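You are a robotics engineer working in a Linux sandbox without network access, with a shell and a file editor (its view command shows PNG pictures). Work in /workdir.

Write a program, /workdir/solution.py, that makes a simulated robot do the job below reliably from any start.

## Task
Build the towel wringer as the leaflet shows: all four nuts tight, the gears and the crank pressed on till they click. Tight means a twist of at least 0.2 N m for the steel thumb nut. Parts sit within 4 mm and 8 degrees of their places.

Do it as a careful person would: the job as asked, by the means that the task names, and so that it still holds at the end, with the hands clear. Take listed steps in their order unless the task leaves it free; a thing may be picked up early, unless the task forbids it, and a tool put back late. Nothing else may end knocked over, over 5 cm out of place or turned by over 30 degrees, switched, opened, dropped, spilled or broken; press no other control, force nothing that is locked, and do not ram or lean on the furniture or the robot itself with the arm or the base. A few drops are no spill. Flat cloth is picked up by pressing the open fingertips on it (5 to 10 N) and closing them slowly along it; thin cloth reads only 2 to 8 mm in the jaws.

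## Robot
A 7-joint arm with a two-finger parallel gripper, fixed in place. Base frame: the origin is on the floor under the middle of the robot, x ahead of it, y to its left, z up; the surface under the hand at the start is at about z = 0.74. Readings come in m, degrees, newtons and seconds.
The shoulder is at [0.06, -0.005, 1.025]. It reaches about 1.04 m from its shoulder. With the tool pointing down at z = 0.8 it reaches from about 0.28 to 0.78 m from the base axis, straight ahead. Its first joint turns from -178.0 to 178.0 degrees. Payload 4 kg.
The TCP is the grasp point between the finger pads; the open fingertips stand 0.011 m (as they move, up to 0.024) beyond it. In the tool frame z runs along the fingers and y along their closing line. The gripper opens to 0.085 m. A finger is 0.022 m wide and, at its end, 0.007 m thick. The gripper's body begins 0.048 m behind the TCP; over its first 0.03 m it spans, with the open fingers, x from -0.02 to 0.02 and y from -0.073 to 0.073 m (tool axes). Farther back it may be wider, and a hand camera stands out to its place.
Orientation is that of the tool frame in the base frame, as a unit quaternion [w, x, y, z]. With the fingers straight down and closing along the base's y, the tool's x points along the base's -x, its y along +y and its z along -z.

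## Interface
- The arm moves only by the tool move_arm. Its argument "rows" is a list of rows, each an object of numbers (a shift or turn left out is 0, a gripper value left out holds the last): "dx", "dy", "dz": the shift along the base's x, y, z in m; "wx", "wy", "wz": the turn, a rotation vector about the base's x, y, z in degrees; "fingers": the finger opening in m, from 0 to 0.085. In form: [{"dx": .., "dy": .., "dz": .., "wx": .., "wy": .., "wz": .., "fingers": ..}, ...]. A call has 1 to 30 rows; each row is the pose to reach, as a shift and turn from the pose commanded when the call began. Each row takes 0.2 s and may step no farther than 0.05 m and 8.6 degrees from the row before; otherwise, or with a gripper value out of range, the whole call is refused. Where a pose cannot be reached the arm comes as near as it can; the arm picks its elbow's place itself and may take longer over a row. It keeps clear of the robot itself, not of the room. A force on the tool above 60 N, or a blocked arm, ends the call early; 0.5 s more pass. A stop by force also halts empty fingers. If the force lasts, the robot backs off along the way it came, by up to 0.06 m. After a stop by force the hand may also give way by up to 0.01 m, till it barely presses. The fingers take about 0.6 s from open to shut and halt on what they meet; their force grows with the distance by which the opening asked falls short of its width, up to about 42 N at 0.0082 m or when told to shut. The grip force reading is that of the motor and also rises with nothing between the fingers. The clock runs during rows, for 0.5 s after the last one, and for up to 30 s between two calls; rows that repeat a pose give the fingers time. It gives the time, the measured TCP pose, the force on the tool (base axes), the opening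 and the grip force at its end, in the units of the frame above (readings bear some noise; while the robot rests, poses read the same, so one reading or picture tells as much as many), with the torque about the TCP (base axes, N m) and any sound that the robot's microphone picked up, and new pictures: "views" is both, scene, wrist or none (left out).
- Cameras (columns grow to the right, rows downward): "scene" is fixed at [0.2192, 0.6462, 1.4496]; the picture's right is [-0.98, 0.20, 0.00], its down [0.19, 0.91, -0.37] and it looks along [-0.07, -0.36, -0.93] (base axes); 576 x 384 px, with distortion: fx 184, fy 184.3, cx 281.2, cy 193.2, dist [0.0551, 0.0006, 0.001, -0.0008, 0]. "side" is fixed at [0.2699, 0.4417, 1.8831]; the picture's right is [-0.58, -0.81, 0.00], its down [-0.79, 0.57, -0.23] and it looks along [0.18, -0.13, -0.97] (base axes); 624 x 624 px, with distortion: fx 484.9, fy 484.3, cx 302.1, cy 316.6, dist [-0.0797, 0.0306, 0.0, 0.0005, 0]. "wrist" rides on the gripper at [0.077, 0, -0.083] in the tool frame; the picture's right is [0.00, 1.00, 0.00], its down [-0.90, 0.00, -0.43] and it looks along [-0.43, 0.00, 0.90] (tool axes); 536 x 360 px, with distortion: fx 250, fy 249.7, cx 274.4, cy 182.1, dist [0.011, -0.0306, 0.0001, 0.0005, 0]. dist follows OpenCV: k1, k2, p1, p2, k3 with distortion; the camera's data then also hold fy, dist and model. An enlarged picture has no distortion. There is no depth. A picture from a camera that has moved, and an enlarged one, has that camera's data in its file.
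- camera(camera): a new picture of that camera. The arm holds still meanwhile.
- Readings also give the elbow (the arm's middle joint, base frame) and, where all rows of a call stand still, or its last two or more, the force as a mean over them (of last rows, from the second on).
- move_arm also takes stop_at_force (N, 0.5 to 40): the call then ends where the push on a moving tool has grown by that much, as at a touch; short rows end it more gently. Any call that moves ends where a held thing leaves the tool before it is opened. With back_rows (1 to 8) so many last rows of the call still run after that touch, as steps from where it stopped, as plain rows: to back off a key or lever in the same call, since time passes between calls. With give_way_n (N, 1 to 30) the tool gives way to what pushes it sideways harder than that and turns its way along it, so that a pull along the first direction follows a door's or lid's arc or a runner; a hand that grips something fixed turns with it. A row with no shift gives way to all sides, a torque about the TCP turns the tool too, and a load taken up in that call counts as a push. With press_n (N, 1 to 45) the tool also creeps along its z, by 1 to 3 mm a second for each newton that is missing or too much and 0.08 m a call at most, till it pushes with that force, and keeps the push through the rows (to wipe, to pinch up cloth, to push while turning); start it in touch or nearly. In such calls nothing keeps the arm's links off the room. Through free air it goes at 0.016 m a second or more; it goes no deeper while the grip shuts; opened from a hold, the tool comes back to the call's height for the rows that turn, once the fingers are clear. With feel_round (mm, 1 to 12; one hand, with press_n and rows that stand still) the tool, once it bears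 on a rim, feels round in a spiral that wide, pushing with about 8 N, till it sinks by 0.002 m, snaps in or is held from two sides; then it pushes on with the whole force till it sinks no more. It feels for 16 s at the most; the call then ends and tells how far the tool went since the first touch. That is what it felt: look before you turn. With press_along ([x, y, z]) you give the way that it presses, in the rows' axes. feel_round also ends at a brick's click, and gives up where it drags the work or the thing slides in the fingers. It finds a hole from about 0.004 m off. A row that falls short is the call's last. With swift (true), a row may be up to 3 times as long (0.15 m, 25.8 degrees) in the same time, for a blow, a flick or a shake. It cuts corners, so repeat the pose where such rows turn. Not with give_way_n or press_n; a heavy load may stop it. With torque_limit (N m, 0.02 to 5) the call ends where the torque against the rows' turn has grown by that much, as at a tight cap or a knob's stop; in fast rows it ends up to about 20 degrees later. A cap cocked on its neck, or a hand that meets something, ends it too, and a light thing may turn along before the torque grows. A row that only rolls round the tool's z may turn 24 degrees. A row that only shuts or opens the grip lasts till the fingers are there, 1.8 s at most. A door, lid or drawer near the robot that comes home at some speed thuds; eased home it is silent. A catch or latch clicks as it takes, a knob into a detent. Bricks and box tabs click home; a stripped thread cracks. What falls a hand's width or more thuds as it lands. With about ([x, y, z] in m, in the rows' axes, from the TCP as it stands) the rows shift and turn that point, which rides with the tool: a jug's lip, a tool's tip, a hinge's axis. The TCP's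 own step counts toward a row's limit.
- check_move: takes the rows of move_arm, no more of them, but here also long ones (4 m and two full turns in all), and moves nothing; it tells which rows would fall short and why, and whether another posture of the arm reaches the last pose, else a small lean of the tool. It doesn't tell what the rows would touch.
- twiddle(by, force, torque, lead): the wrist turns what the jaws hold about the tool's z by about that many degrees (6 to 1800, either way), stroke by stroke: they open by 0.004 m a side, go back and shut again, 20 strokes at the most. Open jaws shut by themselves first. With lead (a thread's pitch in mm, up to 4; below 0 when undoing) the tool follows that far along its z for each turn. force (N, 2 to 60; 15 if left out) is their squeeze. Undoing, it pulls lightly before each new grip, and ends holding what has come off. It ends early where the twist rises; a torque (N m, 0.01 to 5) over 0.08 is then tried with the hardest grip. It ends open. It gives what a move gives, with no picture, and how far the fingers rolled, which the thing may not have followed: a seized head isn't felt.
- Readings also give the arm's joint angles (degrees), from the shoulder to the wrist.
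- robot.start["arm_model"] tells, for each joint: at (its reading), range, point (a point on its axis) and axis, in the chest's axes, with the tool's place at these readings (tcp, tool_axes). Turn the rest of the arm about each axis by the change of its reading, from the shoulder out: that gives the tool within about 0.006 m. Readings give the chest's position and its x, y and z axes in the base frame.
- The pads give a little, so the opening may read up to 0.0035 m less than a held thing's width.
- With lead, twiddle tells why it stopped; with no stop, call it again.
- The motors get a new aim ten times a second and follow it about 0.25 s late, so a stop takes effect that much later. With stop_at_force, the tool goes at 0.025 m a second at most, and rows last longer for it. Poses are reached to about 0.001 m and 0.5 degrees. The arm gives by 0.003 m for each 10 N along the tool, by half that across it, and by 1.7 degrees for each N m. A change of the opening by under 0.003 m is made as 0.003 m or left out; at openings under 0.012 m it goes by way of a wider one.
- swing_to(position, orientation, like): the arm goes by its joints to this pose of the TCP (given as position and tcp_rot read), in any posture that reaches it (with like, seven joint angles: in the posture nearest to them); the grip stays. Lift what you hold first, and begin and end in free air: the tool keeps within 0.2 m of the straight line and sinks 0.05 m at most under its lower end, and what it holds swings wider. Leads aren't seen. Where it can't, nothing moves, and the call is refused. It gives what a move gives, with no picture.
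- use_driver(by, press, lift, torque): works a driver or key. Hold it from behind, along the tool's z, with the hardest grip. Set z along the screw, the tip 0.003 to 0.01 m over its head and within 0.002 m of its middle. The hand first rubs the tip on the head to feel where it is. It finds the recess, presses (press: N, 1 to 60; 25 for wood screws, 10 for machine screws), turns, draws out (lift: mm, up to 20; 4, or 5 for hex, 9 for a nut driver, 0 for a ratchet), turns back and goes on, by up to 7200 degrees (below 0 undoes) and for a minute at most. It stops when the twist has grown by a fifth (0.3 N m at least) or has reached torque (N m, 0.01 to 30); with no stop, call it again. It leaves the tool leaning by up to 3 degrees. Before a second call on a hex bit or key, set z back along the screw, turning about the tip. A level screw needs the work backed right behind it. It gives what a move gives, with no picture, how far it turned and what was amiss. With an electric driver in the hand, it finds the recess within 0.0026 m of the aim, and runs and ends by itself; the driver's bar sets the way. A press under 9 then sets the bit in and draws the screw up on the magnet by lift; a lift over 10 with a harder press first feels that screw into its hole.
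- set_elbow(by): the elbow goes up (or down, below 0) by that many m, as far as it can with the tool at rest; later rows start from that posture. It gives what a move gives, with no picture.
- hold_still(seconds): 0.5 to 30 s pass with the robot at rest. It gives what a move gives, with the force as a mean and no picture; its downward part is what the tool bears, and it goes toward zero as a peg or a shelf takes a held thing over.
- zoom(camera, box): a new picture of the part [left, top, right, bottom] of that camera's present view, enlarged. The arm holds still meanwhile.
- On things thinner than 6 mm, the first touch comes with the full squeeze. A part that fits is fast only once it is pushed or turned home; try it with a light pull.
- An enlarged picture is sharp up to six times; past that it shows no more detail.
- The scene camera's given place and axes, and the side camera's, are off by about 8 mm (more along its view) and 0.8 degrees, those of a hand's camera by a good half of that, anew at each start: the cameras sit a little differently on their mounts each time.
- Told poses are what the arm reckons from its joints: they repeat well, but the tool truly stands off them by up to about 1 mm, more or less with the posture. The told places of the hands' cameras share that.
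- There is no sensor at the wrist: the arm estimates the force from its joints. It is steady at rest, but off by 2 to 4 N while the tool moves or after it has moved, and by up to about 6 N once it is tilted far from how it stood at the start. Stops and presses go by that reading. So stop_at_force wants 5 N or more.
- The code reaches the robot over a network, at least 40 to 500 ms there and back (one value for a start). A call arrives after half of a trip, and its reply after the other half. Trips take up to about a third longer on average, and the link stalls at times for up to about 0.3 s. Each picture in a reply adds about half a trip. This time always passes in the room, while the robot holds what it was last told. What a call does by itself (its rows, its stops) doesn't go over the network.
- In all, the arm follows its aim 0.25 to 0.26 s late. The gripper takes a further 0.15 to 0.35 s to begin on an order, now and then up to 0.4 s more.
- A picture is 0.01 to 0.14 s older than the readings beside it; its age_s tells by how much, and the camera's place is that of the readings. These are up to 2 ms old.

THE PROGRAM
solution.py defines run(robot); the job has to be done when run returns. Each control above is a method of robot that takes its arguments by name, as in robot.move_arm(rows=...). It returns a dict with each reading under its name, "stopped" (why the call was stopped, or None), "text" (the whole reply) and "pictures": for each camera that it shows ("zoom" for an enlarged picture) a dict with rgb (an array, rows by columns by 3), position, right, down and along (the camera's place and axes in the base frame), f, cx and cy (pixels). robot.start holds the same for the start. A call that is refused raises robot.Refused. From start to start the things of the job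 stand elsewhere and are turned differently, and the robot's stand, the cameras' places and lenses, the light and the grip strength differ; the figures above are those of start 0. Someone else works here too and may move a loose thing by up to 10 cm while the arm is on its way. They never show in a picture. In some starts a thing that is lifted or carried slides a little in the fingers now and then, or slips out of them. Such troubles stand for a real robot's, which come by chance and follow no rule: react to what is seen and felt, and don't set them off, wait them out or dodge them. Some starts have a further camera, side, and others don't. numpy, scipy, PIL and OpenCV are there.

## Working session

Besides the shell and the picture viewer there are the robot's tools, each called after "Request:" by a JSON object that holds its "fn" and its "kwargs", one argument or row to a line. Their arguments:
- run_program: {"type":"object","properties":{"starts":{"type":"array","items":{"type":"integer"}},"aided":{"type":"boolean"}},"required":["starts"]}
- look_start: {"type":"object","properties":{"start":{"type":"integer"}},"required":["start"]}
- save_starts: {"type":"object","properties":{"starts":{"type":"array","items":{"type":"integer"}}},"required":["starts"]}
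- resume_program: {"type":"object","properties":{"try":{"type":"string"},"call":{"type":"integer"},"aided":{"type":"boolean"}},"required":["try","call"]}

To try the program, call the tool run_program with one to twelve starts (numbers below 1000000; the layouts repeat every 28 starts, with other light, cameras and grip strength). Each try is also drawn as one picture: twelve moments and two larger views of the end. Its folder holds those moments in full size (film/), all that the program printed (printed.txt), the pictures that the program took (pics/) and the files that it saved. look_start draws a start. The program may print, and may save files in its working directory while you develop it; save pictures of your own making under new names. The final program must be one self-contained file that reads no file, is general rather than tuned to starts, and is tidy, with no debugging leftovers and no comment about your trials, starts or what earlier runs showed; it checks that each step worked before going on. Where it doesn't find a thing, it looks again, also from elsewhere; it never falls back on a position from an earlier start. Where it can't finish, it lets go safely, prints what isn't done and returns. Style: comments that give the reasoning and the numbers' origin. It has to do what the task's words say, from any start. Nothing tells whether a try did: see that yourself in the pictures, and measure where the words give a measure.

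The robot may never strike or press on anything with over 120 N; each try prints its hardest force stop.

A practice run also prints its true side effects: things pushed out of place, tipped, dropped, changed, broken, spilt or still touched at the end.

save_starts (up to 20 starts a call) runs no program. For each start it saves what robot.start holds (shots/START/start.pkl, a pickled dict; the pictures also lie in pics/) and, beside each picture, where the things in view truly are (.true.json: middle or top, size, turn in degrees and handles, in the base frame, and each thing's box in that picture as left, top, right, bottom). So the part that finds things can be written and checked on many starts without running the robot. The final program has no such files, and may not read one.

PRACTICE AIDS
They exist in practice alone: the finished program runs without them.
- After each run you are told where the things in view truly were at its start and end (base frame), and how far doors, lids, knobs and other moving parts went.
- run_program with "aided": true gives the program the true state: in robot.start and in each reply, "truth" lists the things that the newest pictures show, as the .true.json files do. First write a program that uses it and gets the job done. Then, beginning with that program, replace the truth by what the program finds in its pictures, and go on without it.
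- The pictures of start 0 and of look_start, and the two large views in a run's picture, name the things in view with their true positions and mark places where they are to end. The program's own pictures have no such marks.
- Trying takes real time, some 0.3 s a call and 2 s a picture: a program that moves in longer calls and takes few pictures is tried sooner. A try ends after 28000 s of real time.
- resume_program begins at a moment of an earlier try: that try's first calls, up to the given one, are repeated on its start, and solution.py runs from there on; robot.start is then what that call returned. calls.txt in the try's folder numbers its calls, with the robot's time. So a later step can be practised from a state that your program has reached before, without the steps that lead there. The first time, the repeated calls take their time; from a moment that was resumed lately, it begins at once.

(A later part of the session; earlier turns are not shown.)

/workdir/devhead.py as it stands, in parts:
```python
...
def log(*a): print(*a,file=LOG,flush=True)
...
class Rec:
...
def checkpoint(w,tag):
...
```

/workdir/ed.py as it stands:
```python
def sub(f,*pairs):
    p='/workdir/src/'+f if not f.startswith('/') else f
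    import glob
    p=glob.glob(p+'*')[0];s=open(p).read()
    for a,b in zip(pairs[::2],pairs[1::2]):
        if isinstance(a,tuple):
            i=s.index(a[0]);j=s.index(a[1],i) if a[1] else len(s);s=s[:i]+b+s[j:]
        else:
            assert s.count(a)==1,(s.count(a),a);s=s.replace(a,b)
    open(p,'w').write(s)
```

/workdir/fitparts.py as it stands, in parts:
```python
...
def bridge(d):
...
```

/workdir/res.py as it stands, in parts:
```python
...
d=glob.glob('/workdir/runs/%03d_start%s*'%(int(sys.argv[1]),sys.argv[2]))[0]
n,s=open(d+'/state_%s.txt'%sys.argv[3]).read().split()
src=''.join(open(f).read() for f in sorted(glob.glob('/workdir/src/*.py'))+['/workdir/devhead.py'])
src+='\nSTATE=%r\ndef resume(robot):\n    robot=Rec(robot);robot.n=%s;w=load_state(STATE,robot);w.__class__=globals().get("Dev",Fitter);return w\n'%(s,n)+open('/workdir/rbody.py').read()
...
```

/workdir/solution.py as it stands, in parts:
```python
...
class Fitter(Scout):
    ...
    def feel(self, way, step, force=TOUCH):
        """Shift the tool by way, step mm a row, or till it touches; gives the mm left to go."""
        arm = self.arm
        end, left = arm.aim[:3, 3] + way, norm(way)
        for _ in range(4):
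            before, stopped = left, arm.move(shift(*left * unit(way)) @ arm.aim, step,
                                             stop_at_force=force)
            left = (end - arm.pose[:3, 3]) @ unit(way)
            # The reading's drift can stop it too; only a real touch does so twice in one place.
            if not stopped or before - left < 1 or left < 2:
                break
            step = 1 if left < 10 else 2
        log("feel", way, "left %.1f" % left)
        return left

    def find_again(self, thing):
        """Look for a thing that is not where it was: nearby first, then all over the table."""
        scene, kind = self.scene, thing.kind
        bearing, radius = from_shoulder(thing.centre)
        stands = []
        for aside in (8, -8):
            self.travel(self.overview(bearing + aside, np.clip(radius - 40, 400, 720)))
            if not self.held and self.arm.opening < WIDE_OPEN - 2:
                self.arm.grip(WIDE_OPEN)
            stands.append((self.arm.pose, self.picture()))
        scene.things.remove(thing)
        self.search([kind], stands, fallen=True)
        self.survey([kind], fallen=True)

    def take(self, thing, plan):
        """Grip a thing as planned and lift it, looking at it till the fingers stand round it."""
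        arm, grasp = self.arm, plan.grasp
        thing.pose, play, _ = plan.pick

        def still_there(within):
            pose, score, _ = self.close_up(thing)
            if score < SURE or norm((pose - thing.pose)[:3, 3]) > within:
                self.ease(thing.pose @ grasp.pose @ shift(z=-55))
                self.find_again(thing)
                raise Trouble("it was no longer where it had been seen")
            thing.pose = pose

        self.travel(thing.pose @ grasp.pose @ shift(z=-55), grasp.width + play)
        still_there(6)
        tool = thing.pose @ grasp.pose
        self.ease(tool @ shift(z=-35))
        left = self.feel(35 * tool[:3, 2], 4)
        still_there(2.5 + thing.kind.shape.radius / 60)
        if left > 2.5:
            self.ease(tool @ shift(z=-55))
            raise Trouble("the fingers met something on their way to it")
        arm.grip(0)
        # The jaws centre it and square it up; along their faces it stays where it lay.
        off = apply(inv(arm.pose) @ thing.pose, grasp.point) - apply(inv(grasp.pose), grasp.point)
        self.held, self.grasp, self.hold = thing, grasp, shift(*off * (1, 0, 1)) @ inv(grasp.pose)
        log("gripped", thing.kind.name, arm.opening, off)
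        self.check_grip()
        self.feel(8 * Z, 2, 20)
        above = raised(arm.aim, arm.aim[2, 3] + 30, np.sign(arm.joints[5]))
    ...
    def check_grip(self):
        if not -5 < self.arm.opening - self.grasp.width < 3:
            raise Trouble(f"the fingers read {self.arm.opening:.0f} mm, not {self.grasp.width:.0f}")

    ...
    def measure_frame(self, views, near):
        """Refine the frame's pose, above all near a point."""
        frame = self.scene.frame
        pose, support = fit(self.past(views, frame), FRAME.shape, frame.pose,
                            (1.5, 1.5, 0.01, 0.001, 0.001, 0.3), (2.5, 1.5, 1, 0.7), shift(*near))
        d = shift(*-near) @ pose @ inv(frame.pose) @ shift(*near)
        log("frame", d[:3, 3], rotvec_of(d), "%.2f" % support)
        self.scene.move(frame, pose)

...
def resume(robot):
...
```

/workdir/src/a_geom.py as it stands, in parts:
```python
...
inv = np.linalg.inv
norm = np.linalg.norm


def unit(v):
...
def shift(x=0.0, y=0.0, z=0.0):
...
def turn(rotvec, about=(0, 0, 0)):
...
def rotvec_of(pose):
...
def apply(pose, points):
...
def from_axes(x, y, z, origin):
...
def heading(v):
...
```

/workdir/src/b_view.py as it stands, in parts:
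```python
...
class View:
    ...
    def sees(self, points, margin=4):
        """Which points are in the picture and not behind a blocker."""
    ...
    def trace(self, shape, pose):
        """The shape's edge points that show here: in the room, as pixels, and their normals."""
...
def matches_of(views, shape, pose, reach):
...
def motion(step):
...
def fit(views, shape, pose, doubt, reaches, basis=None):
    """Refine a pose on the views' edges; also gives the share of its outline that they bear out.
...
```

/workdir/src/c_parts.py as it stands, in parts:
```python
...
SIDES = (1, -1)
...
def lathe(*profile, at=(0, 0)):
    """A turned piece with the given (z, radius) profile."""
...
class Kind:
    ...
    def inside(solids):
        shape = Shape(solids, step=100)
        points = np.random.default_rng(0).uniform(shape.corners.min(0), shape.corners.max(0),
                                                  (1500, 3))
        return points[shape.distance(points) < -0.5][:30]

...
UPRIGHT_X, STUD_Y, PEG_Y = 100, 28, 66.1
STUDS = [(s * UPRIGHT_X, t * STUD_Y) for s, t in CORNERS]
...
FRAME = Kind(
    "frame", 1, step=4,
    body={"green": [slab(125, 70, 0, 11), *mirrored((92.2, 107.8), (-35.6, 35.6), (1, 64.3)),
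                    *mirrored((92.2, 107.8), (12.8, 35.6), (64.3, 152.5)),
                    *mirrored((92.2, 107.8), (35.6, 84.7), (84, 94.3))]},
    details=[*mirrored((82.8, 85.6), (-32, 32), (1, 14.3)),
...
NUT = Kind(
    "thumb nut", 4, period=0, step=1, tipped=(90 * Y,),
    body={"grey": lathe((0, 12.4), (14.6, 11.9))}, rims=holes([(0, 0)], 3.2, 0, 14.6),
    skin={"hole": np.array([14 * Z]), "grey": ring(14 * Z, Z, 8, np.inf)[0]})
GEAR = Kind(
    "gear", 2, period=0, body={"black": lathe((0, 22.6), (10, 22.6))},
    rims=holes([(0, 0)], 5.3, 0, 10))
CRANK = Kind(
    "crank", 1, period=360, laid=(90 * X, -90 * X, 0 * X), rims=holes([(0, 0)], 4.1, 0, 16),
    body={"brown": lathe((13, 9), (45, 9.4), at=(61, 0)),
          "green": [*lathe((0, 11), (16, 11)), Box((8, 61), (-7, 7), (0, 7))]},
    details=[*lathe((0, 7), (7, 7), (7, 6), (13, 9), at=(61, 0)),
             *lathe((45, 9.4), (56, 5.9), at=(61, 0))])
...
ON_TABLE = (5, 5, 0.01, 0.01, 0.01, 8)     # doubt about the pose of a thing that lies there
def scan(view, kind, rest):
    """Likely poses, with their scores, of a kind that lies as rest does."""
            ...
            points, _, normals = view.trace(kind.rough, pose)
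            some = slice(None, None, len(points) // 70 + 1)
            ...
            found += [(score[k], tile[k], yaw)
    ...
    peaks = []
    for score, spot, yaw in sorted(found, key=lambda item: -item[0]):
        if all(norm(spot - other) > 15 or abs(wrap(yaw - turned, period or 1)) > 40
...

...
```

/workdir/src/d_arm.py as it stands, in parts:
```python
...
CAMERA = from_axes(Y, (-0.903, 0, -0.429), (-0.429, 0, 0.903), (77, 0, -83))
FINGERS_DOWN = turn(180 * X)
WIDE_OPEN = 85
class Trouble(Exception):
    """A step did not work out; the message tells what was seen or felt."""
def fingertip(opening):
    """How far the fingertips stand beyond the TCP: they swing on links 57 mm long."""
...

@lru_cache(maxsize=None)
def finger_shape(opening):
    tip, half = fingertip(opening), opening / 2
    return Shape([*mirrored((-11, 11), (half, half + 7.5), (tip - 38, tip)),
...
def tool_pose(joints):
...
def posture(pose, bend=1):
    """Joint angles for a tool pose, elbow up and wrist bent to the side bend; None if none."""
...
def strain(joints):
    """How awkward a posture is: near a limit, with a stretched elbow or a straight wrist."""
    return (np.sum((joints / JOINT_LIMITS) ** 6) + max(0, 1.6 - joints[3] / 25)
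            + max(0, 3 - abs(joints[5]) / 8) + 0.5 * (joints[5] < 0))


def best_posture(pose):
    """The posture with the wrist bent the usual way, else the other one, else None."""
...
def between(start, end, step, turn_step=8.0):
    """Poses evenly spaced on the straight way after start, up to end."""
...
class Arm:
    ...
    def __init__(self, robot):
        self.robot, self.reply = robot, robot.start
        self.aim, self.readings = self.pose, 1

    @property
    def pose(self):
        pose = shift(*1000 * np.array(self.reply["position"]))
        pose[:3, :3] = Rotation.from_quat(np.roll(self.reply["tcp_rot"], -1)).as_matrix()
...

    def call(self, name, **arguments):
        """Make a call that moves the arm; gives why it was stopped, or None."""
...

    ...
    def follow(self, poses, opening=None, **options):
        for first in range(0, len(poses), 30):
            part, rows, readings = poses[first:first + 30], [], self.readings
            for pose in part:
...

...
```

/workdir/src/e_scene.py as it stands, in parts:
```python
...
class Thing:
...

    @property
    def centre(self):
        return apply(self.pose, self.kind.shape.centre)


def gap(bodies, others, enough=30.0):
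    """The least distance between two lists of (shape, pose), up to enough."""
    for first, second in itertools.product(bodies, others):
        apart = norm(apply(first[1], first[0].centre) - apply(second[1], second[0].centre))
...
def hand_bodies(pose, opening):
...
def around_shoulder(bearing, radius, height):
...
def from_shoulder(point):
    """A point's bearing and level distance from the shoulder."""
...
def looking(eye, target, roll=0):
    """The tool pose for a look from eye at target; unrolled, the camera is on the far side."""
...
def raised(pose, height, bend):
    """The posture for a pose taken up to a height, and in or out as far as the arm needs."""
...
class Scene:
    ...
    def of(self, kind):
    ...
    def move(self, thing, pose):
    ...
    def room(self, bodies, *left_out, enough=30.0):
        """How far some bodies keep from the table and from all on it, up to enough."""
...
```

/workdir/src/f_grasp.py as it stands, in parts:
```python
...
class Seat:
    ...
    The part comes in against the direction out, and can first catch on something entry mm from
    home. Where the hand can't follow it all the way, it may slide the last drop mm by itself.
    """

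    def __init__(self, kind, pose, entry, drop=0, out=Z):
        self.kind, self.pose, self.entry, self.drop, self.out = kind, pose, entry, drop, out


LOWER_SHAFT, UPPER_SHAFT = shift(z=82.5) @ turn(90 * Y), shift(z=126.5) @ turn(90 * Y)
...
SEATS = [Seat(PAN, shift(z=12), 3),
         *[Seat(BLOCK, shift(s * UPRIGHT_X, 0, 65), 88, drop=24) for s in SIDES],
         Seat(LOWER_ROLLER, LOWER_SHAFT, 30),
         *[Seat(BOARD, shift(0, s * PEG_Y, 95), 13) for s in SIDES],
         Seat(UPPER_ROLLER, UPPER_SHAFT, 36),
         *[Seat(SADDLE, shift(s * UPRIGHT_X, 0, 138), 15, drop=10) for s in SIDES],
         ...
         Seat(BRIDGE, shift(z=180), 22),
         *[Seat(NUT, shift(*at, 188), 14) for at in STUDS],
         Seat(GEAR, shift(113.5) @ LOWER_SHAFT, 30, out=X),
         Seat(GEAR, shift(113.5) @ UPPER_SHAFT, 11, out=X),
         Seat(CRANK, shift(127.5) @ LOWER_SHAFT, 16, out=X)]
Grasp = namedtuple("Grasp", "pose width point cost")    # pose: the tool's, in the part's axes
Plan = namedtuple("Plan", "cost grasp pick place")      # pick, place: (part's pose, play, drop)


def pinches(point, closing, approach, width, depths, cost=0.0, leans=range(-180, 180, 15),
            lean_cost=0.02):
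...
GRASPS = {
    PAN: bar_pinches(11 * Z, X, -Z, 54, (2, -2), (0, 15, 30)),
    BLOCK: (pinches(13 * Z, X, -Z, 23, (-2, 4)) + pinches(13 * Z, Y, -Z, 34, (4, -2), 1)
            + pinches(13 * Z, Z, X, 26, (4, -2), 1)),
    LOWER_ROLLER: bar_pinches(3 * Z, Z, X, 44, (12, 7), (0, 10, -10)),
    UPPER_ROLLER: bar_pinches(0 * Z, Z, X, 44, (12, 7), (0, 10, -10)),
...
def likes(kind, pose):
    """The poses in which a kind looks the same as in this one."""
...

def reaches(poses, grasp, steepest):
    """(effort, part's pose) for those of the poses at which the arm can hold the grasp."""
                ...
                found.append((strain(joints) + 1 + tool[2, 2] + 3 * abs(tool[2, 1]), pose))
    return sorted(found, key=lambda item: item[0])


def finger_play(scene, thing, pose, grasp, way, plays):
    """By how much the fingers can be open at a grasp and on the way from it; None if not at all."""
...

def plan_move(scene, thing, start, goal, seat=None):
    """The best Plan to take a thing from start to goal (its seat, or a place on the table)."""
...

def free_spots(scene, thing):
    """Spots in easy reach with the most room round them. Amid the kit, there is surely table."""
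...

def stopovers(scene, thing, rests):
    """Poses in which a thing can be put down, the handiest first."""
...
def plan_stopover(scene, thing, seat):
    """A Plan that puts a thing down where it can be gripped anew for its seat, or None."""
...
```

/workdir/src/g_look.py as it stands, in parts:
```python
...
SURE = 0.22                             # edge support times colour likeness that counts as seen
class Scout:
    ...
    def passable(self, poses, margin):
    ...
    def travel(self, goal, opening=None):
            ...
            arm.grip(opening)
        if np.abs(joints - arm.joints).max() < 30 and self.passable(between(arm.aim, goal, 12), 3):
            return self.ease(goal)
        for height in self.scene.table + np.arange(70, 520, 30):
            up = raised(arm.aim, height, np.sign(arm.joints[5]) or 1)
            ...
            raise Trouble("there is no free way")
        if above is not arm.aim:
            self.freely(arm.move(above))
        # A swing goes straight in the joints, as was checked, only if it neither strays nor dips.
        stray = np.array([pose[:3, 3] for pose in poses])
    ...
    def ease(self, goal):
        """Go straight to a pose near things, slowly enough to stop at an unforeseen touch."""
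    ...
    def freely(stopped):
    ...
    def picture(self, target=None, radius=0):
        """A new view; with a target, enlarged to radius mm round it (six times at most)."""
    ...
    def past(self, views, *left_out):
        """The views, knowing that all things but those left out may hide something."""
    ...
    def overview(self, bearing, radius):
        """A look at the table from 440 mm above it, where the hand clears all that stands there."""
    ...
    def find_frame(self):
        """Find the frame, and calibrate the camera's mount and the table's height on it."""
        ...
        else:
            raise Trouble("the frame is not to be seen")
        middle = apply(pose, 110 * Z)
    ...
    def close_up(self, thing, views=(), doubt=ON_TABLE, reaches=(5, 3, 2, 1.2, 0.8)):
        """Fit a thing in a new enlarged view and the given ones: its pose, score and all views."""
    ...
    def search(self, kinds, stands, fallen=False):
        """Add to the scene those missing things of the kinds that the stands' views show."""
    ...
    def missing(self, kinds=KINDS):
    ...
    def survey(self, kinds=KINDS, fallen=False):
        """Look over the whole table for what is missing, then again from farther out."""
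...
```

```bash
cd /workdir && python - <<'E'
from ed import sub
sub('c_','lathe((0, 12.4), (14.6, 11.9))','lathe((0, 11.5), (1.2, 12.4), (14.6, 11.9))')
sub('d_',"        self.aim, self.readings = self.pose, 1\n\n    @property\n    def pose","        self.aim, self.readings = self.pose, 1\n        self.heard = \"\"\n\n    @property\n    def pose",
"""        self.aim, self.readings = self.pose, 1
        return self.reply""","""        self.aim, self.readings = self.pose, 1
        self.heard += str(self.reply.get("heard", ""))
        return self.reply""",
("    @property\n    def force","    def call("),"",
"0.5 * (joints[5] < 0)","3 * (joints[5] < 0)")
sub('f_',"""    home. Where the hand can't follow it all the way, it may slide the last drop mm by itself.
""","""    home. Where the hand can't follow it all the way, it may slide the last drop mm by itself.
    The last thread mm are screwed.
""",
"""entry, drop=0, out=Z):
        self.kind, self.pose, self.entry, self.drop, self.out = kind, pose, entry, drop, out
""","""entry, drop=0, thread=0, out=Z):
        self.kind, self.pose, self.out = kind, pose, out
        self.entry, self.drop, self.thread = entry, drop, thread
""",
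"shift(*at, 188), 14)","shift(*at, 188), 14, thread=6)",
"shift(113.5) @ LOWER_SHAFT, 30,","shift(113) @ LOWER_SHAFT, 31,","shift(113.5) @ UPPER_SHAFT, 11,","shift(113) @ UPPER_SHAFT, 12,",
("def plan_move(","def free_spots"),'''def picks_of(scene, thing, grasp, reached):
    """(effort, Station) for those of the reached poses at which the fingers get at a thing."""
    for effort, pose in reached:
        back = -60 * (pose @ grasp.pose)[:3, 2]
        if best_posture(shift(*back) @ pose @ grasp.pose) is not None:
            play = finger_play(scene, thing, pose, grasp, back, (14, 9, 5))
            if play:
                yield effort + (14 - play) / 8, Station(pose, play, 0)


def places_of(scene, thing, grasp, reached, seat):
    """(effort, Station) for those of the reached poses at which the fingers can leave a thing."""
    way = scene.frame.pose[:3, :3] @ seat.out * (seat.entry + 30) if seat else 40 * Z
    for effort, pose in reached:
        if best_posture(shift(*way) @ pose @ grasp.pose) is not None:
            for drop in range(0, (seat.drop if seat else 0) + 1, 2):
                play = finger_play(scene, thing, shift(z=drop) @ pose, grasp, way, (8,))
                if play:
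                    yield effort + drop / 12, Station(pose, play, drop)


def plan_move(scene, thing, start, goal, seat=None):
    """The best Plan to take a thing from start to goal (its seat, or a place on the table)."""
    kind = thing.kind
    starts, goals = likes(kind, start), likes(kind, goal)
    options = []
    for grasp in GRASPS[kind]:
        # A nut is turned about the tool's z; the crank is pushed on by its hub.
        if seat and (kind is NUT and grasp.pose[2, 2] > -0.999 or kind is CRANK and grasp.point[0]):
            continue
        picks = reaches(starts, grasp)
        places = picks and reaches(goals, grasp)
        if places:
            options.append((grasp.cost + picks[0][0] + places[0][0], grasp, picks, places))
    best = None
    for hope, grasp, picks, places in sorted(options, key=first):
        if best and hope > best.cost - 0.2:
            break
        pick = min(itertools.islice(picks_of(scene, thing, grasp, picks), 4), key=first, default=None)
        place = pick and next(places_of(scene, thing, grasp, places, seat), None)
        if place and (not best or grasp.cost + pick[0] + place[0] < best.cost):
            best = Plan(grasp.cost + pick[0] + place[0], thing, grasp, pick[1], place[1])
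    return best


''',
("Plan = namedtuple","def pinches"),'''Station = namedtuple("Station", "pose play drop")       # the part's pose; mm of finger room, of fall
Plan = namedtuple("Plan", "cost thing grasp pick place")


''',
("def reaches(","def finger_play"),'''def reaches(poses, grasp):
    """(effort, part's pose) for those of the poses at which the arm can hold the grasp."""
    found = []
    for pose in poses:
        tool = pose @ grasp.pose
        joints = best_posture(tool) if tool[2, 2] < -0.2 else None
        if joints is not None:
            found.append((strain(joints) + 1 + tool[2, 2] + 3 * abs(tool[2, 1]), pose))
    return sorted(found, key=first)


''')
import re,glob
for f in glob.glob('src/*.py'):
    s=open(f).read().replace("key=lambda item: item[0]","key=first").replace("key=lambda item: -item[0]","key=first, reverse=True");open(f,'w').write(s)
sub('a_',"norm = np.linalg.norm\n","norm = np.linalg.norm\nfirst = itemgetter(0)\n","lru_cache\n","lru_cache\nfrom operator import itemgetter\n")
sub('d_',"for first in range(0, len(poses), 30):\n            part, rows, readings = poses[first:first + 30]","for done in range(0, len(poses), 30):\n            part, rows, readings = poses[done:done + 30]")
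sub('e_',("    for first, second in","                points ="),'''    for one, two in itertools.product(bodies, others):
        apart = norm(apply(one[1], one[0].centre) - apply(two[1], two[0].centre))
        if apart < one[0].radius + two[0].radius + max(enough, 0):
            for (shape, pose), (other, other_pose) in ((one, two), (two, one)):
''')
sub('g_',"""        if np.abs(joints - arm.joints).max() < 30 and self.passable(between(arm.aim, goal, 12), 3):
            return self.ease(goal)
""","""        if np.abs(joints - arm.joints).max() < 30:
            if self.passable(between(arm.aim, goal, 12), 60):
                return self.freely(arm.move(goal))
            if self.passable(between(arm.aim, goal, 12), 3):
                return self.ease(goal)
""",
"""        if above is not arm.aim:
            self.freely(arm.move(above))
""","""        if above is not arm.aim:
            self.freely(arm.move(above, 20))
""")
E
cat >> src/f_grasp.py <<'E'


# The frame is slid by a grip across both posts of one upright, with the palm above its studs.
FRAME_GRASP = Grasp(shift(UPRIGHT_X, 0, 164) @ FINGERS_DOWN, 72, np.array([UPRIGHT_X, 0, 150]), 0)


def handy(pose, spare):
    """Whether the arm reaches the nuts and gears of a frame at this pose, with spare mm in hand."""
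    tools = [shift(*at, 255) @ FINGERS_DOWN for at in STUDS]
    tools += [shift(out, 0, height) @ turn(-30 * Y) @ from_axes(Z, Y, -X, 27 * X)
              for out, height in ((118, 82), (180, 82), (160, 126))]
    for tool, way in itertools.product(tools, spare * np.array([X, -X, Y, -Y])):
        moved = pose @ shift(*way) @ tool
        if tool[2, 2] < -0.99:      # a nut takes the hand at any roll
            moved = shift(*moved[:3, 3]) @ turn(from_shoulder(moved[:3, 3])[0] * Z) @ FINGERS_DOWN
        joints = posture(moved)
        if joints is None or joints[3] < 20:
            return False
    return True


def plan_slide(scene):
    """The least slide that makes the frame handy: its poses, and the loose things in its way.

    It is drawn by one end and turns about the other, which asks little torque of the fingers. The
    poses have the gripped end at +x.
    """
    frame, options = scene.frame, []
    riding = [thing for thing in scene.things if thing is frame or thing.built_in is not None]
    small = [thing for thing in scene.things if thing.kind.shape.radius < 70 and thing not in riding]
    for start, angle, pull in itertools.product(likes(FRAME, frame.pose), range(-80, 81, 5),
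                                                range(-100, 141, 10)):
        way = [start @ turn(share * angle * Z, -UPRIGHT_X * X) @ shift(share * pull)
               for share in np.linspace(0, 1, 9)]
        options.append((abs(angle) / 30 + norm((way[-1] - start)[:3, 3]) / 50, way))
    best = None
    for cost, way in sorted(options, key=first):
        if best and cost > best[0]:
            break
        bodies = [(FRAME.rough, pose) for pose in way[1:]]
        if (max(from_shoulder(apply(pose, UPRIGHT_X * X))[1] for pose in way) < 665
                and any(handy(pose, 10) for pose in likes(FRAME, way[-1]))
                and gap(bodies, scene.bodies(*riding, *small) + scene.fixtures) > 10):
            blocking = [thing for thing in small if gap(bodies, [(thing.kind.shape, thing.pose)]) < 14]
            if not best or cost + 2 * len(blocking) < best[0]:
                best = cost + 2 * len(blocking), way, blocking
    if not best:
        raise Trouble("there is no room to bring the frame within reach")
    return best[1:]
E
cat > src/h_work.py <<'E'


# ---------------------------------------------------------------------------------------------
# Taking things and putting them down.
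# ---------------------------------------------------------------------------------------------

TOUCH = 7       # N; the force reading is off by up to 4 N while the arm moves


class Handler(Scout):
    """Grips things, keeps track of how they sit in the fingers, and sets them on the table."""

    def __init__(self, robot):
        super().__init__(robot)
        self.grasp = None
        self.gripped = None     # the pose in the fingers that the held thing is expected to keep

    def feel(self, way, step, force=TOUCH):
        """Shift the tool by way, step mm a row, or till it touches; gives the mm left to go."""
        arm = self.arm
        end, left = arm.aim[:3, 3] + way, norm(way)
        for _ in range(4):
            before, stopped = left, arm.move(shift(*left * unit(way)) @ arm.aim, step,
                                             stop_at_force=force)
            left = (end - arm.pose[:3, 3]) @ unit(way)
            # The reading's drift can stop it too; only a real touch does so twice in one place.
            if not stopped or before - left < 1 or left < 2:
                break
            step = 1 if left < 10 else 2
        log("feel", way, "left %.1f" % left)
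        return left

    def find_again(self, thing):
        """Look for a thing that is not where it was: nearby first, then all over the table."""
        bearing, radius = from_shoulder(thing.centre)
        self.scene.things.remove(thing)
        stands = []
        for aside in (8, -8):
            self.travel(self.overview(bearing + aside, np.clip(radius - 40, 400, 720)))
            self.open_to(WIDE_OPEN)
            stands.append((self.arm.pose, self.picture()))
        self.search([thing.kind], stands, fallen=True)
        self.survey([thing.kind], fallen=True)

    def take(self, plan):
        """Grip a thing as planned and lift it, looking at it till the fingers stand round it."""
        arm, thing, grasp = self.arm, plan.thing, plan.grasp
        thing.pose = plan.pick.pose
        log("take", thing.kind.name, "%.1f" % plan.cost, thing.centre, grasp.pose[:3, 3], grasp.pose[:3, 2], plan.pick.play, plan.place.drop)

        def still_there(within):
            pose, support, _ = self.close_up(thing)
            if support < SURE or norm((pose - thing.pose)[:3, 3]) > within:
                self.ease(thing.pose @ grasp.pose @ shift(z=-55))
                self.find_again(thing)
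                raise Trouble("it was no longer where it had been seen")
            thing.pose = pose

        self.open_to(grasp.width + plan.pick.play)
        self.travel(thing.pose @ grasp.pose @ shift(z=-55))
        still_there(7)
        tool = thing.pose @ grasp.pose
        self.ease(tool @ shift(z=-35))
        left = self.feel(35 * tool[:3, 2], 4)
        still_there(2.5 + thing.kind.shape.radius / 60)
        if left > 2.5:
            self.ease(tool @ shift(z=-55))
            raise Trouble("the fingers met something on their way to it")
        arm.grip(0)
        # The jaws centre it and square it up; along their faces it stays where it lay.
        off = apply(inv(arm.pose) @ thing.pose, grasp.point) - apply(inv(grasp.pose), grasp.point)
        self.held, self.grasp = thing, grasp
        self.hold = self.gripped = shift(*off * (1, 0, 1)) @ inv(grasp.pose)
        log("gripped", thing.kind.name, arm.opening, off)
        self.check_grip()
        self.feel(8 * Z, 2, 20)
        above = raised(arm.aim, arm.aim[2, 3] + 30, np.sign(arm.joints[5]))
        self.ease(tool @ shift(z=-55) if above is None else tool_pose(above))
        self.measure_hold()

    def holding(self):
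        return self.held and -5 < self.arm.opening - self.grasp.width < 3

    def check_grip(self):
        if not self.holding():
            raise Trouble(f"the fingers read {self.arm.opening:.0f} mm, not {self.grasp.width:.0f}")

    def measure_hold(self):
        """Look how the held thing sits in the fingers; gives the views, which show more besides."""
        self.check_grip()
        thing, shape, tool = self.held, self.held.kind.shape, self.arm.pose
        if shape.radius < 70:
            views = [self.picture(apply(tool @ self.hold, shape.centre), max(42, shape.radius + 5))]
        else:
            ends = apply(self.hold, np.outer(SIDES, 0.8 * shape.half * (shape.half > 70)))
            views = [self.picture(), self.picture(apply(tool, ends[np.argmax(ends[:, 0])]), 38)]
        self.past(views, thing)
        basis = tool @ shift(*apply(self.gripped, self.grasp.point))
        # One camera tells depth poorly, so the depth at which the thing was gripped holds, unless
        # the picture is clearly better explained by its having slid.
        pose, support = fit(views, shape, tool @ self.gripped, (1.2, 0.5, 0.01, 0.3, 0.4, 0.5),
                            (2, 1.2, 0.8, 0.6), basis)
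        slides = [motion((0, 0, down, 0, tilt, 0)) for down in (0, 5) for tilt in (0, 7, -7)]
        slid, better = max((fit(views, shape, basis @ slide @ inv(basis) @ tool @ self.gripped,
                                (4, 0.7, 4, 2, 8, 1), (4, 2.5, 1.5, 0.8), basis) for slide in slides),
                           key=itemgetter(1))
        log("hold", *[x for p, s in ((pose, support), (slid, better)) for d in [inv(basis) @ p @ inv(tool @ self.gripped) @ basis] for x in (d[:3, 3].round(1), rotvec_of(d).round(1), "%.2f" % s)], "SLID" * int(better > support + 0.08))
        if better > support + 0.08:
            pose, support, self.gripped = slid, better, inv(tool) @ slid
        if support < SURE:
            raise Trouble("it does not sit in the fingers as it should")
        self.hold, thing.pose = inv(tool) @ pose, pose
        return views

    def place_for(self, goal, seat=None):
        """The Station at goal for the thing as it now sits in the fingers, or None."""
        grasp = self.grasp._replace(pose=inv(self.gripped))
        reached = reaches(likes(self.held.kind, goal), grasp)
        return next(places_of(self.scene, self.held, grasp, reached, seat), (0, None))[1]

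    def has_slid(self):
        change = self.gripped @ self.grasp.pose
        return norm(rotvec_of(change)) > 3 or norm(change[:3, 3]) > 4

    def let_go(self, play):
        self.arm.grip(self.grasp.width + play)
        self.held.pose, self.held = self.arm.pose @ self.hold, None

    def put_down(self, place=None):
        """Set the held thing on the table, at a planned place or where there is room."""
        thing = self.held
        if place is None or self.has_slid():
            places = map(self.place_for, stopovers(self.scene, thing, thing.kind.rests))
            place = next(filter(None, places), place)
        if place is None:
            raise Trouble("there is no way to put it down")
        self.travel(shift(z=30) @ place.pose @ inv(self.hold))
        self.ease(shift(z=10) @ place.pose @ inv(self.hold))
        self.feel(-10.5 * Z, 1.5)
        self.let_go(place.play)
        self.ease(self.arm.aim @ shift(z=-50))
        thing.pose = place.pose
        thing.pose, support, _ = self.close_up(thing)
        if support < 1.5 * SURE:
            self.find_again(thing)
E
cat > src/i_build.py <<'E'


# ---------------------------------------------------------------------------------------------
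# Building the wringer.
# ---------------------------------------------------------------------------------------------

PITCH = 1.0     # mm; the studs are M6
TIGHT = 0.3     # N m: the 0.2 that is asked for, and the 0.1 by which the torque reading wavers
STROKE = 264    # degrees of one turning stroke, well inside the last joint's range


class Fitter(Handler):
    """Builds the parts in, checking each by eye, by feel and by ear."""

    def measure_frame(self, views, near):
        """Refine the frame's pose, above all near a point."""
        frame = self.scene.frame
        pose, support = fit(self.past(views, frame), FRAME.shape, frame.pose,
                            (1.5, 1.5, 0.01, 0.001, 0.001, 0.3), (3, 2, 1.2, 0.7), shift(*near))
        shown = sum(len(match.points) for match in matches_of(views, FRAME.shape, pose, 1))
        log("frame", *[x for d in [shift(*-near) @ pose @ inv(frame.pose) @ shift(*near)] for x in (d[:2, 3], rotvec_of(d)[2:])], "%.2f" % support, shown)
        if shown > 30 and support < SURE:
            self.find_frame_again()
            raise Trouble("the frame was no longer where it had been seen")
        self.scene.move(frame, pose)

    def find_frame_again(self):
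        frame = self.scene.frame
        bearing, radius = from_shoulder(frame.centre)
        views = []
        for aside in (15, -15):
            eye = around_shoulder(bearing + aside, max(430, radius - 70), self.scene.table + 440)
            self.travel(looking(eye, frame.centre - 30 * Z))
            views.append(self.picture())
        guesses = [frame.pose] + [pose for view in views
                                  for _, pose in scan(view, FRAME, shift(z=self.scene.table))]
        pose, support = max((fit(views, FRAME.shape, guess, ON_TABLE, (10, 6, 4, 2, 1.5))
                             for guess in guesses), key=itemgetter(1))
        log("frame again", (pose - frame.pose)[:3, 3], rotvec_of(pose @ inv(frame.pose)), support)
        if support < SURE:
            raise Trouble("the frame is not to be seen")
        self.scene.move(frame, max(likes(FRAME, pose), key=lambda like: like[:, 0] @ frame.pose[:, 0]))

    def slide_frame(self, way):
        """Grip the frame, slide it through the given poses and look where it has come to stand."""
        arm, frame = self.arm, self.scene.frame
        steps = [pose @ inv(way[0]) for pose in way]
        grips = [inv(frame.pose) @ way[0] @ FRAME_GRASP.pose @ turn(roll * Z) for roll in (0, 180)]
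        postures = [[posture(step @ frame.pose @ grip) for step in steps] for grip in grips]
        grip = grips[np.argmin([max(9 if joints is None else strain(joints) for joints in path)
                                for path in postures])]
        self.open_to(WIDE_OPEN)
        self.travel(frame.pose @ grip @ shift(z=-60))
        self.measure_frame([self.picture()], arm.pose[:3, 3])
        self.ease(frame.pose @ grip @ shift(z=-15))
        if self.feel(-15 * Z, 2) > 1.5:
            raise Trouble("the fingers met something on their way to the frame")
        arm.grip(0)
        if abs(arm.opening - FRAME_GRASP.width) < 3:
            tools = [step @ arm.aim for step in steps]
            arm.follow([pose for start, end in zip(tools, tools[1:])
                        for pose in between(start, end, 3, 1.5)])
            self.scene.move(frame, shift(z=frame.pose[2, 3]) @ levelled(arm.pose @ inv(grip)))
        arm.grip(WIDE_OPEN)
        self.ease(arm.aim @ shift(z=-60))
        self.find_frame_again()

    def set_frame_handy(self):
        """Settle which end gets the gears; where neither can be worked at, slide the frame."""
        scene, frame = self.scene, self.scene.frame
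        for _ in range(10):
            for spare, pose in itertools.product((40, 20, 0), likes(FRAME, frame.pose)):
                if handy(pose, spare):
                    return scene.move(frame, pose)      # what is in by now is alike end for end
            way, blocking = plan_slide(scene)
            log("slide", (way[-1] - way[0])[:3, 3], rotvec_of(way[-1] @ inv(way[0])), [t.kind.name for t in blocking])
            if blocking:
                self.clear_away(blocking[0], [(FRAME.rough, pose) for pose in way[2::2]])
            else:
                self.slide_frame(way)
        raise Trouble("the frame could not be brought within reach")

    def clear_away(self, thing, taken):
        """Put a thing somewhere else than where the bodies taken are going to be."""
        crowded = copy.copy(self.scene)
        crowded.fixtures = crowded.fixtures + taken
        for pose in stopovers(crowded, thing, thing.kind.laid[::-1]):
            plan = plan_move(self.scene, thing, thing.pose, pose)
            if plan:
                self.take(plan)
                return self.put_down(plan.place)
        raise Trouble(f"a {thing.kind.name} is in the frame's way")

    def fetch(self, seat):
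        """Get a part for a seat into the fingers, by way of the table if need be: its Station."""
        scene, kind = self.scene, seat.kind
        goal = scene.frame.pose @ seat.pose
        for _ in range(4):
            if all(thing.built_in is not None for thing in scene.of(kind)):
                self.open_to(WIDE_OPEN)
                self.survey([kind], fallen=True)
            loose = [thing for thing in scene.of(kind) if thing.built_in is None]
            if not loose:
                raise Trouble("it is nowhere to be seen")
            plans = [plan_move(scene, thing, thing.pose, goal, seat) for thing in loose]
            if any(plans):
                plan = min(filter(None, plans), key=first)
                self.take(plan)
                return plan.place
            plan = next(filter(None, (plan_stopover(scene, thing, seat) for thing in loose)), None)
            if not plan:
                break
            log("stopover", plan.place.pose[:3, 3])
            self.take(plan)
            self.put_down(plan.place)
        raise Trouble("the hand can't get a fitting grip on it")

    def height(self, seat, pose):
        """How far out of its seat a part at this pose is."""
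        return (inv(self.scene.frame.pose) @ pose - seat.pose)[:3, 3] @ seat.out

    def line_up(self, seat, place):
        """Bring the held part before its seat, judging both in the same pictures: its Station."""
        frame = self.scene.frame
        home = inv(frame.pose) @ place.pose

        def tool_at(before):
            return frame.pose @ shift(*(seat.entry + before) * seat.out) @ home @ inv(self.hold)

        # A nut hides its stud, so it is held beside it for the looks.
        aside = shift(-24 * (seat.kind is NUT))
        for before in (12, 5):
            if self.has_slid():
                place = self.place_for(frame.pose @ seat.pose, seat)
                if not place:
                    raise Trouble("it has slid too far in the fingers")
                home = inv(frame.pose) @ place.pose
            if norm((tool_at(before) - self.arm.aim)[:3, 3]) > 30:
                self.travel(tool_at(30))
            self.ease(tool_at(before) @ aside)
            self.measure_frame(self.measure_hold(), apply(frame.pose @ home, seat.kind.shape.centre))
        self.ease(tool_at(3))
        return place

    def slide_in(self, seat, end):
        """Push the held part along its way till it is end mm from home; tells if it got there."""
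        arm, out = self.arm, self.scene.frame.pose[:3, :3] @ seat.out

        def height():
            return self.height(seat, arm.pose @ self.hold)

        for _ in range(3):
            # Slowly where it may catch, faster in between, and slowly again at the end.
            for mark, step in ((seat.entry - 6, 1), (end + 5, 3), (end, 1)):
                if end <= mark < height() - 0.5 and self.feel((mark - height()) * out, step) > 2.5:
                    break
            log("slid to %.1f of %.1f" % (height(), end))
            if height() < end + 3.5:
                return True
            early = height() - seat.entry
            if early > 1.2:
                # It stands out of the fingers farther than was thought, which also misled the eye.
                self.hold = self.gripped = shift(*-early * out @ arm.pose[:3, :3]) @ self.gripped
                return False
            before = height()
            arm.follow([arm.aim] * 3, press_n=8, feel_round=3, press_along=(-out).tolist())
            log("FELT to %.1f" % height())
            if height() > before - 1.5:
                break
        return False

    def press_on(self, out):
        """Press harder and harder till it clicks; from about 30 N on, the frame would slide."""
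        for force in (10, 14, 18, 22, 27):
            self.arm.follow([self.arm.aim] * 10, press_n=force, press_along=(-out).tolist())
            if "snap" in self.arm.heard or "click" in self.arm.heard:
                return True
        return False

    def insert(self, seat, place):
        """Put the held part into its seat and let go of it."""
        arm, thing, frame = self.arm, self.held, self.scene.frame
        for _ in range(3):
            place = self.line_up(seat, place)
            out, arm.heard = frame.pose[:3, :3] @ seat.out, ""
            # A part that is not dropped is aimed a little past its place, so that it is felt to bear.
            there = self.slide_in(seat, place.drop or seat.thread - 1.5)
            if seat.kind in (GEAR, CRANK):
                there = self.height(seat, arm.pose @ self.hold) < 8 and self.press_on(out)
            if there:
                break
            self.check_grip()
            self.feel((seat.entry + 12 - self.height(seat, arm.pose @ self.hold)) * out, 3, 20)
        else:
            raise Trouble("it does not go in")
        self.let_go(place.play)
        thing.built_in = min(likes(seat.kind, seat.pose),
                             key=lambda like: norm(rotvec_of(inv(frame.pose @ like) @ thing.pose)))
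        thing.pose = frame.pose @ thing.built_in
        if not seat.thread:
            self.ease(shift(*45 * out) @ arm.aim)
        return thing

    def screw_down(self, seat, nut):
        """Run a nut down its stud in long strokes, then try it with the torque."""
        arm, frame = self.arm, self.scene.frame
        upright = turn(from_shoulder(nut.centre)[0] * Z) @ FINGERS_DOWN
        opening, left = self.grasp.width + 9, seat.thread

        def tool_at(roll):
            # The fingertips end 3.5 mm above the nut's foot, which keeps them off the bridge.
            foot = apply(frame.pose @ seat.pose, left * Z)[2]
            return shift(*nut.pose[:2, 3], foot + 3.5 + fingertip(24)) @ upright @ turn(roll * Z)

        def roll(by, opening, **options):
            return arm.follow([arm.aim @ turn(angle * Z) for angle in
                               (*np.linspace(0, by, int(abs(by) / 22.1) + 2), by)], opening, **options)

        def go_to(angle):
            self.freely(roll(angle - rotvec_of(inv(upright) @ arm.aim)[2], opening))
            self.ease(tool_at(angle))

        def measure():
            # Two looks from opposite sides give its axis and its height.
            nut.pose, views = frame.pose @ seat.pose @ shift(z=left), []
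            for angle in (90, -90):
                self.freely(roll(angle - rotvec_of(inv(upright) @ arm.aim)[2], opening))
                views.append(self.picture(nut.centre, 25))
            nut.pose, support = fit(self.past(views, nut), NUT.shape, nut.pose,
                                    (1.5, 1.5, 3, 0.1, 0.1, 0.1), (4, 3, 2, 1.2, 0.8))
            log("nut at", (inv(frame.pose @ seat.pose) @ nut.pose)[:3, 3], support)
            if support < SURE or norm((inv(frame.pose @ seat.pose) @ nut.pose)[:2, 3]) > 3:
                raise Trouble("it is not on its stud")
            return self.height(seat, nut.pose)

        left = measure()
        for _ in range(4):
            for _ in range(int(max(left + 0.3, 0) / PITCH * 360 / STROKE) + 1):
                left = max(0, left - PITCH * STROKE / 360)
                go_to(-STROKE / 2)
                if roll(STROKE, 0, torque_limit=1.5 * TIGHT) and left < 1.5:
                    break
            go_to(-90)
            tight = arm.call("twiddle", by=360, torque=TIGHT, lead=PITCH)
            go_to(90)
            left = measure()
            if tight and left < 1.5:
                return self.ease(shift(z=30) @ arm.aim)
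        raise Trouble("it does not get tight")

    def inspect(self, seat, thing):
        """Whether a part sits in its place, judged from where it shows well."""
        arm, shape = self.arm, thing.kind.shape

        def merit(pose, joints):
            self.lens.pose, self.lens.hand = pose @ CAMERA, hand_bodies(pose, arm.opening)[:1]
            seen = self.past([self.lens], thing)[0].sees(self.lens.trace(thing.kind.rough, thing.pose)[0])
            return min(seen.mean(), 0.6) - np.abs(joints - arm.joints).max() / 600

        options = [(merit(arm.aim, arm.joints) + 0.1, arm.aim)]
        for side, slope, roll in itertools.product(range(0, 360, 30), (40, 60, 80), (0, 60, -60)):
            way = (self.scene.frame.pose @ turn(side * Z) @ turn(-slope * Y))[:3, 0]
            pose = looking(thing.centre + (235 + shape.radius / 2) * way, thing.centre, roll)
            if posture(pose) is not None:
                options.append((merit(pose, posture(pose)), pose))
        pose = next(pose for _, pose in sorted(options, key=first, reverse=True)
                    if pose is arm.aim or self.passable([pose], 20))
        if pose is not arm.aim:
            self.travel(pose)
        pose, support, _ = self.close_up(thing, (), (1, 1, 2, 1, 1, 1), (3, 2, 1.2, 0.8))
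        # The task allows 4 mm and 8 degrees.
        return (support > SURE and norm((pose - thing.pose)[:3, 3]) < 3.8
                and norm(rotvec_of(pose @ inv(thing.pose))) < 6)

    def build_in(self, seat):
        thing = self.insert(seat, self.fetch(seat))
        if seat.thread:
            self.screw_down(seat, thing)
        elif not self.inspect(seat, thing):
            log("NOT SEATED")

    def recover(self):
        """After a trouble: have the fingers empty and clear, and know where the part is."""
        arm, thing = self.arm, self.held
        if self.holding():
            self.put_down()
        elif thing:
            self.let_go(8)
            self.ease(arm.aim @ shift(z=-30))
            self.find_again(thing)

    def persist(self, step, *arguments):
        """Do a step, starting it afresh after a trouble."""
        for left in range(5, -1, -1):
            try:
                self.recover()
                return step(*arguments)
            except Trouble as trouble:
                log("TROUBLE", trouble)
                if not left:
                    raise

    def look_round(self):
        scene = self.scene
        if not scene.frame:
            self.find_frame()
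        self.survey()
        scene.extent = cv2.convexHull(np.float32([thing.centre[:2] for thing in scene.things]))
        log("missing", [kind.name for kind in self.missing()])

    def stand_clear(self):
        if self.holding():
            self.put_down()
        self.held = None
        self.travel(self.overview(from_shoulder(self.arm.pose[:3, 3])[0], 450))
E
python - <<'E'
from ed import sub
sub('a_',"import itertools\n","import copy\nimport itertools\n","def wrap(",'''def levelled(pose):
    """The pose that stands level at z = 0 under this one."""
    return shift(*pose[:2, 3]) @ turn(heading(pose[:, 0]) * Z)


def wrap(''')
sub('g_',"def travel(self, goal, opening=None):","""def open_to(self, opening):
        if abs(opening - self.arm.opening) > 1.5:
            self.arm.grip(opening)

    def travel(self, goal):""",
"""        if opening is not None and abs(opening - arm.opening) > 1.5:
            arm.grip(opening)
""","")
E
cat > body.py <<'E'
def job(w,first_seat=-1,last=19):
    try:
        if first_seat<0: w.persist(w.look_round);checkpoint(w,'survey')
        for i in range(max(first_seat,0),last):
            if i==1: w.persist(w.set_frame_handy);checkpoint(w,'handy')
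            w.persist(w.build_in,SEATS[i]);checkpoint(w,'s%d'%i)
        w.stand_clear();w.picture();log('ALL DONE')
    except Exception: log(traceback.format_exc())
def run(robot): job(Fitter(Rec(robot)))
E
sed -i "s#+\['/workdir/devhead.py'\]#+['/workdir/devhead.py','/workdir/body.py']#" res.py
cat > rbody.py <<'E'
def run(robot):
    w=resume(robot);w.arm.heard='';job(w,13)
E
python res.py 20 26 s12
```

```text
020_start26 497
```

Request:
{"fn": "resume_program", "kwargs": {
  "try": "020_start26",
  "call": 497,
  "aided": true
}}

```text
start 26: the program ran to its end; ended at 2209 s after 338 calls; force stops 0; side effects: wr gear1 is still touched; picture: runs/024_start26/film.png
truly, at the start (base frame, m): wringer frame middle [0.503, 0.093, 0.841], turned -92.0 degrees; drip pan middle [0.352, 0.093, 0.751], turned -87.0 degrees; bearing block middle [0.546, -0.446, 0.753], turned -106.0 degrees; pressure saddle middle [0.331, -0.244, 0.752], turned -72.0 degrees; coil spring middle [0.485, -0.069, 0.753], turned 155.0 degrees; bearing block middle [0.412, -0.097, 0.753], turned 33.0 degrees; pressure saddle middle [0.475, -0.403, 0.752], turned -67.0 degrees; coil spring middle [0.307, -0.387, 0.753], turned -80.0 degrees; lower roller middle [0.35, 0.385, 0.768], turned 161.0 degrees; upper roller middle [0.429, 0.367, 0.768], turned 160.0 degrees; feed board middle [0.537, 0.37, 0.762], turned -90.0 degrees; feed board middle [0.613, 0.37, 0.762], turned -90.0 degrees; bridge middle [0.645, -0.269, 0.762], turned -94.0 degrees; steel thumb nut middle [0.555, -0.139, 0.747], turned 75.0 degrees; steel thumb nut middle [0.459, -0.187, 0.747], turned 35.0 degrees; steel thumb nut middle [0.315, -0.045, 0.747], turned 164.0 degrees
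truly, at the end (base frame, m): wringer frame middle [0.503, 0.093, 0.841], turned -92.0 degrees; drip pan middle [0.503, 0.093, 0.763], turned 88.0 degrees; pressure saddle middle [0.498, -0.008, 0.89], turned -92.0 degrees; coil spring middle [0.499, -0.008, 0.905], turned -169.0 degrees; bearing block middle [0.499, -0.008, 0.818], turned 88.0 degrees; pressure saddle middle [0.506, 0.192, 0.89], turned -92.0 degrees; lower roller middle [0.504, 0.106, 0.823], turned -2.0 degrees; upper roller middle [0.502, 0.097, 0.866], turned -2.0 degrees; feed board middle [0.437, 0.096, 0.839], turned -92.0 degrees; feed board middle [0.568, 0.091, 0.839], turned 87.0 degrees; bridge middle [0.503, 0.093, 0.924], turned 88.0 degrees; steel thumb nut middle [0.535, 0.191, 0.935], turned 169.0 degrees; steel thumb nut middle [0.471, -0.006, 0.935], turned 135.0 degrees; steel thumb nut middle [0.527, -0.009, 0.935], turned -86.0 degrees; steel thumb nut middle [0.479, 0.194, 0.935], turned -135.0 degrees; gear middle [0.508, 0.21, 0.823], turned 178.0 degrees
```

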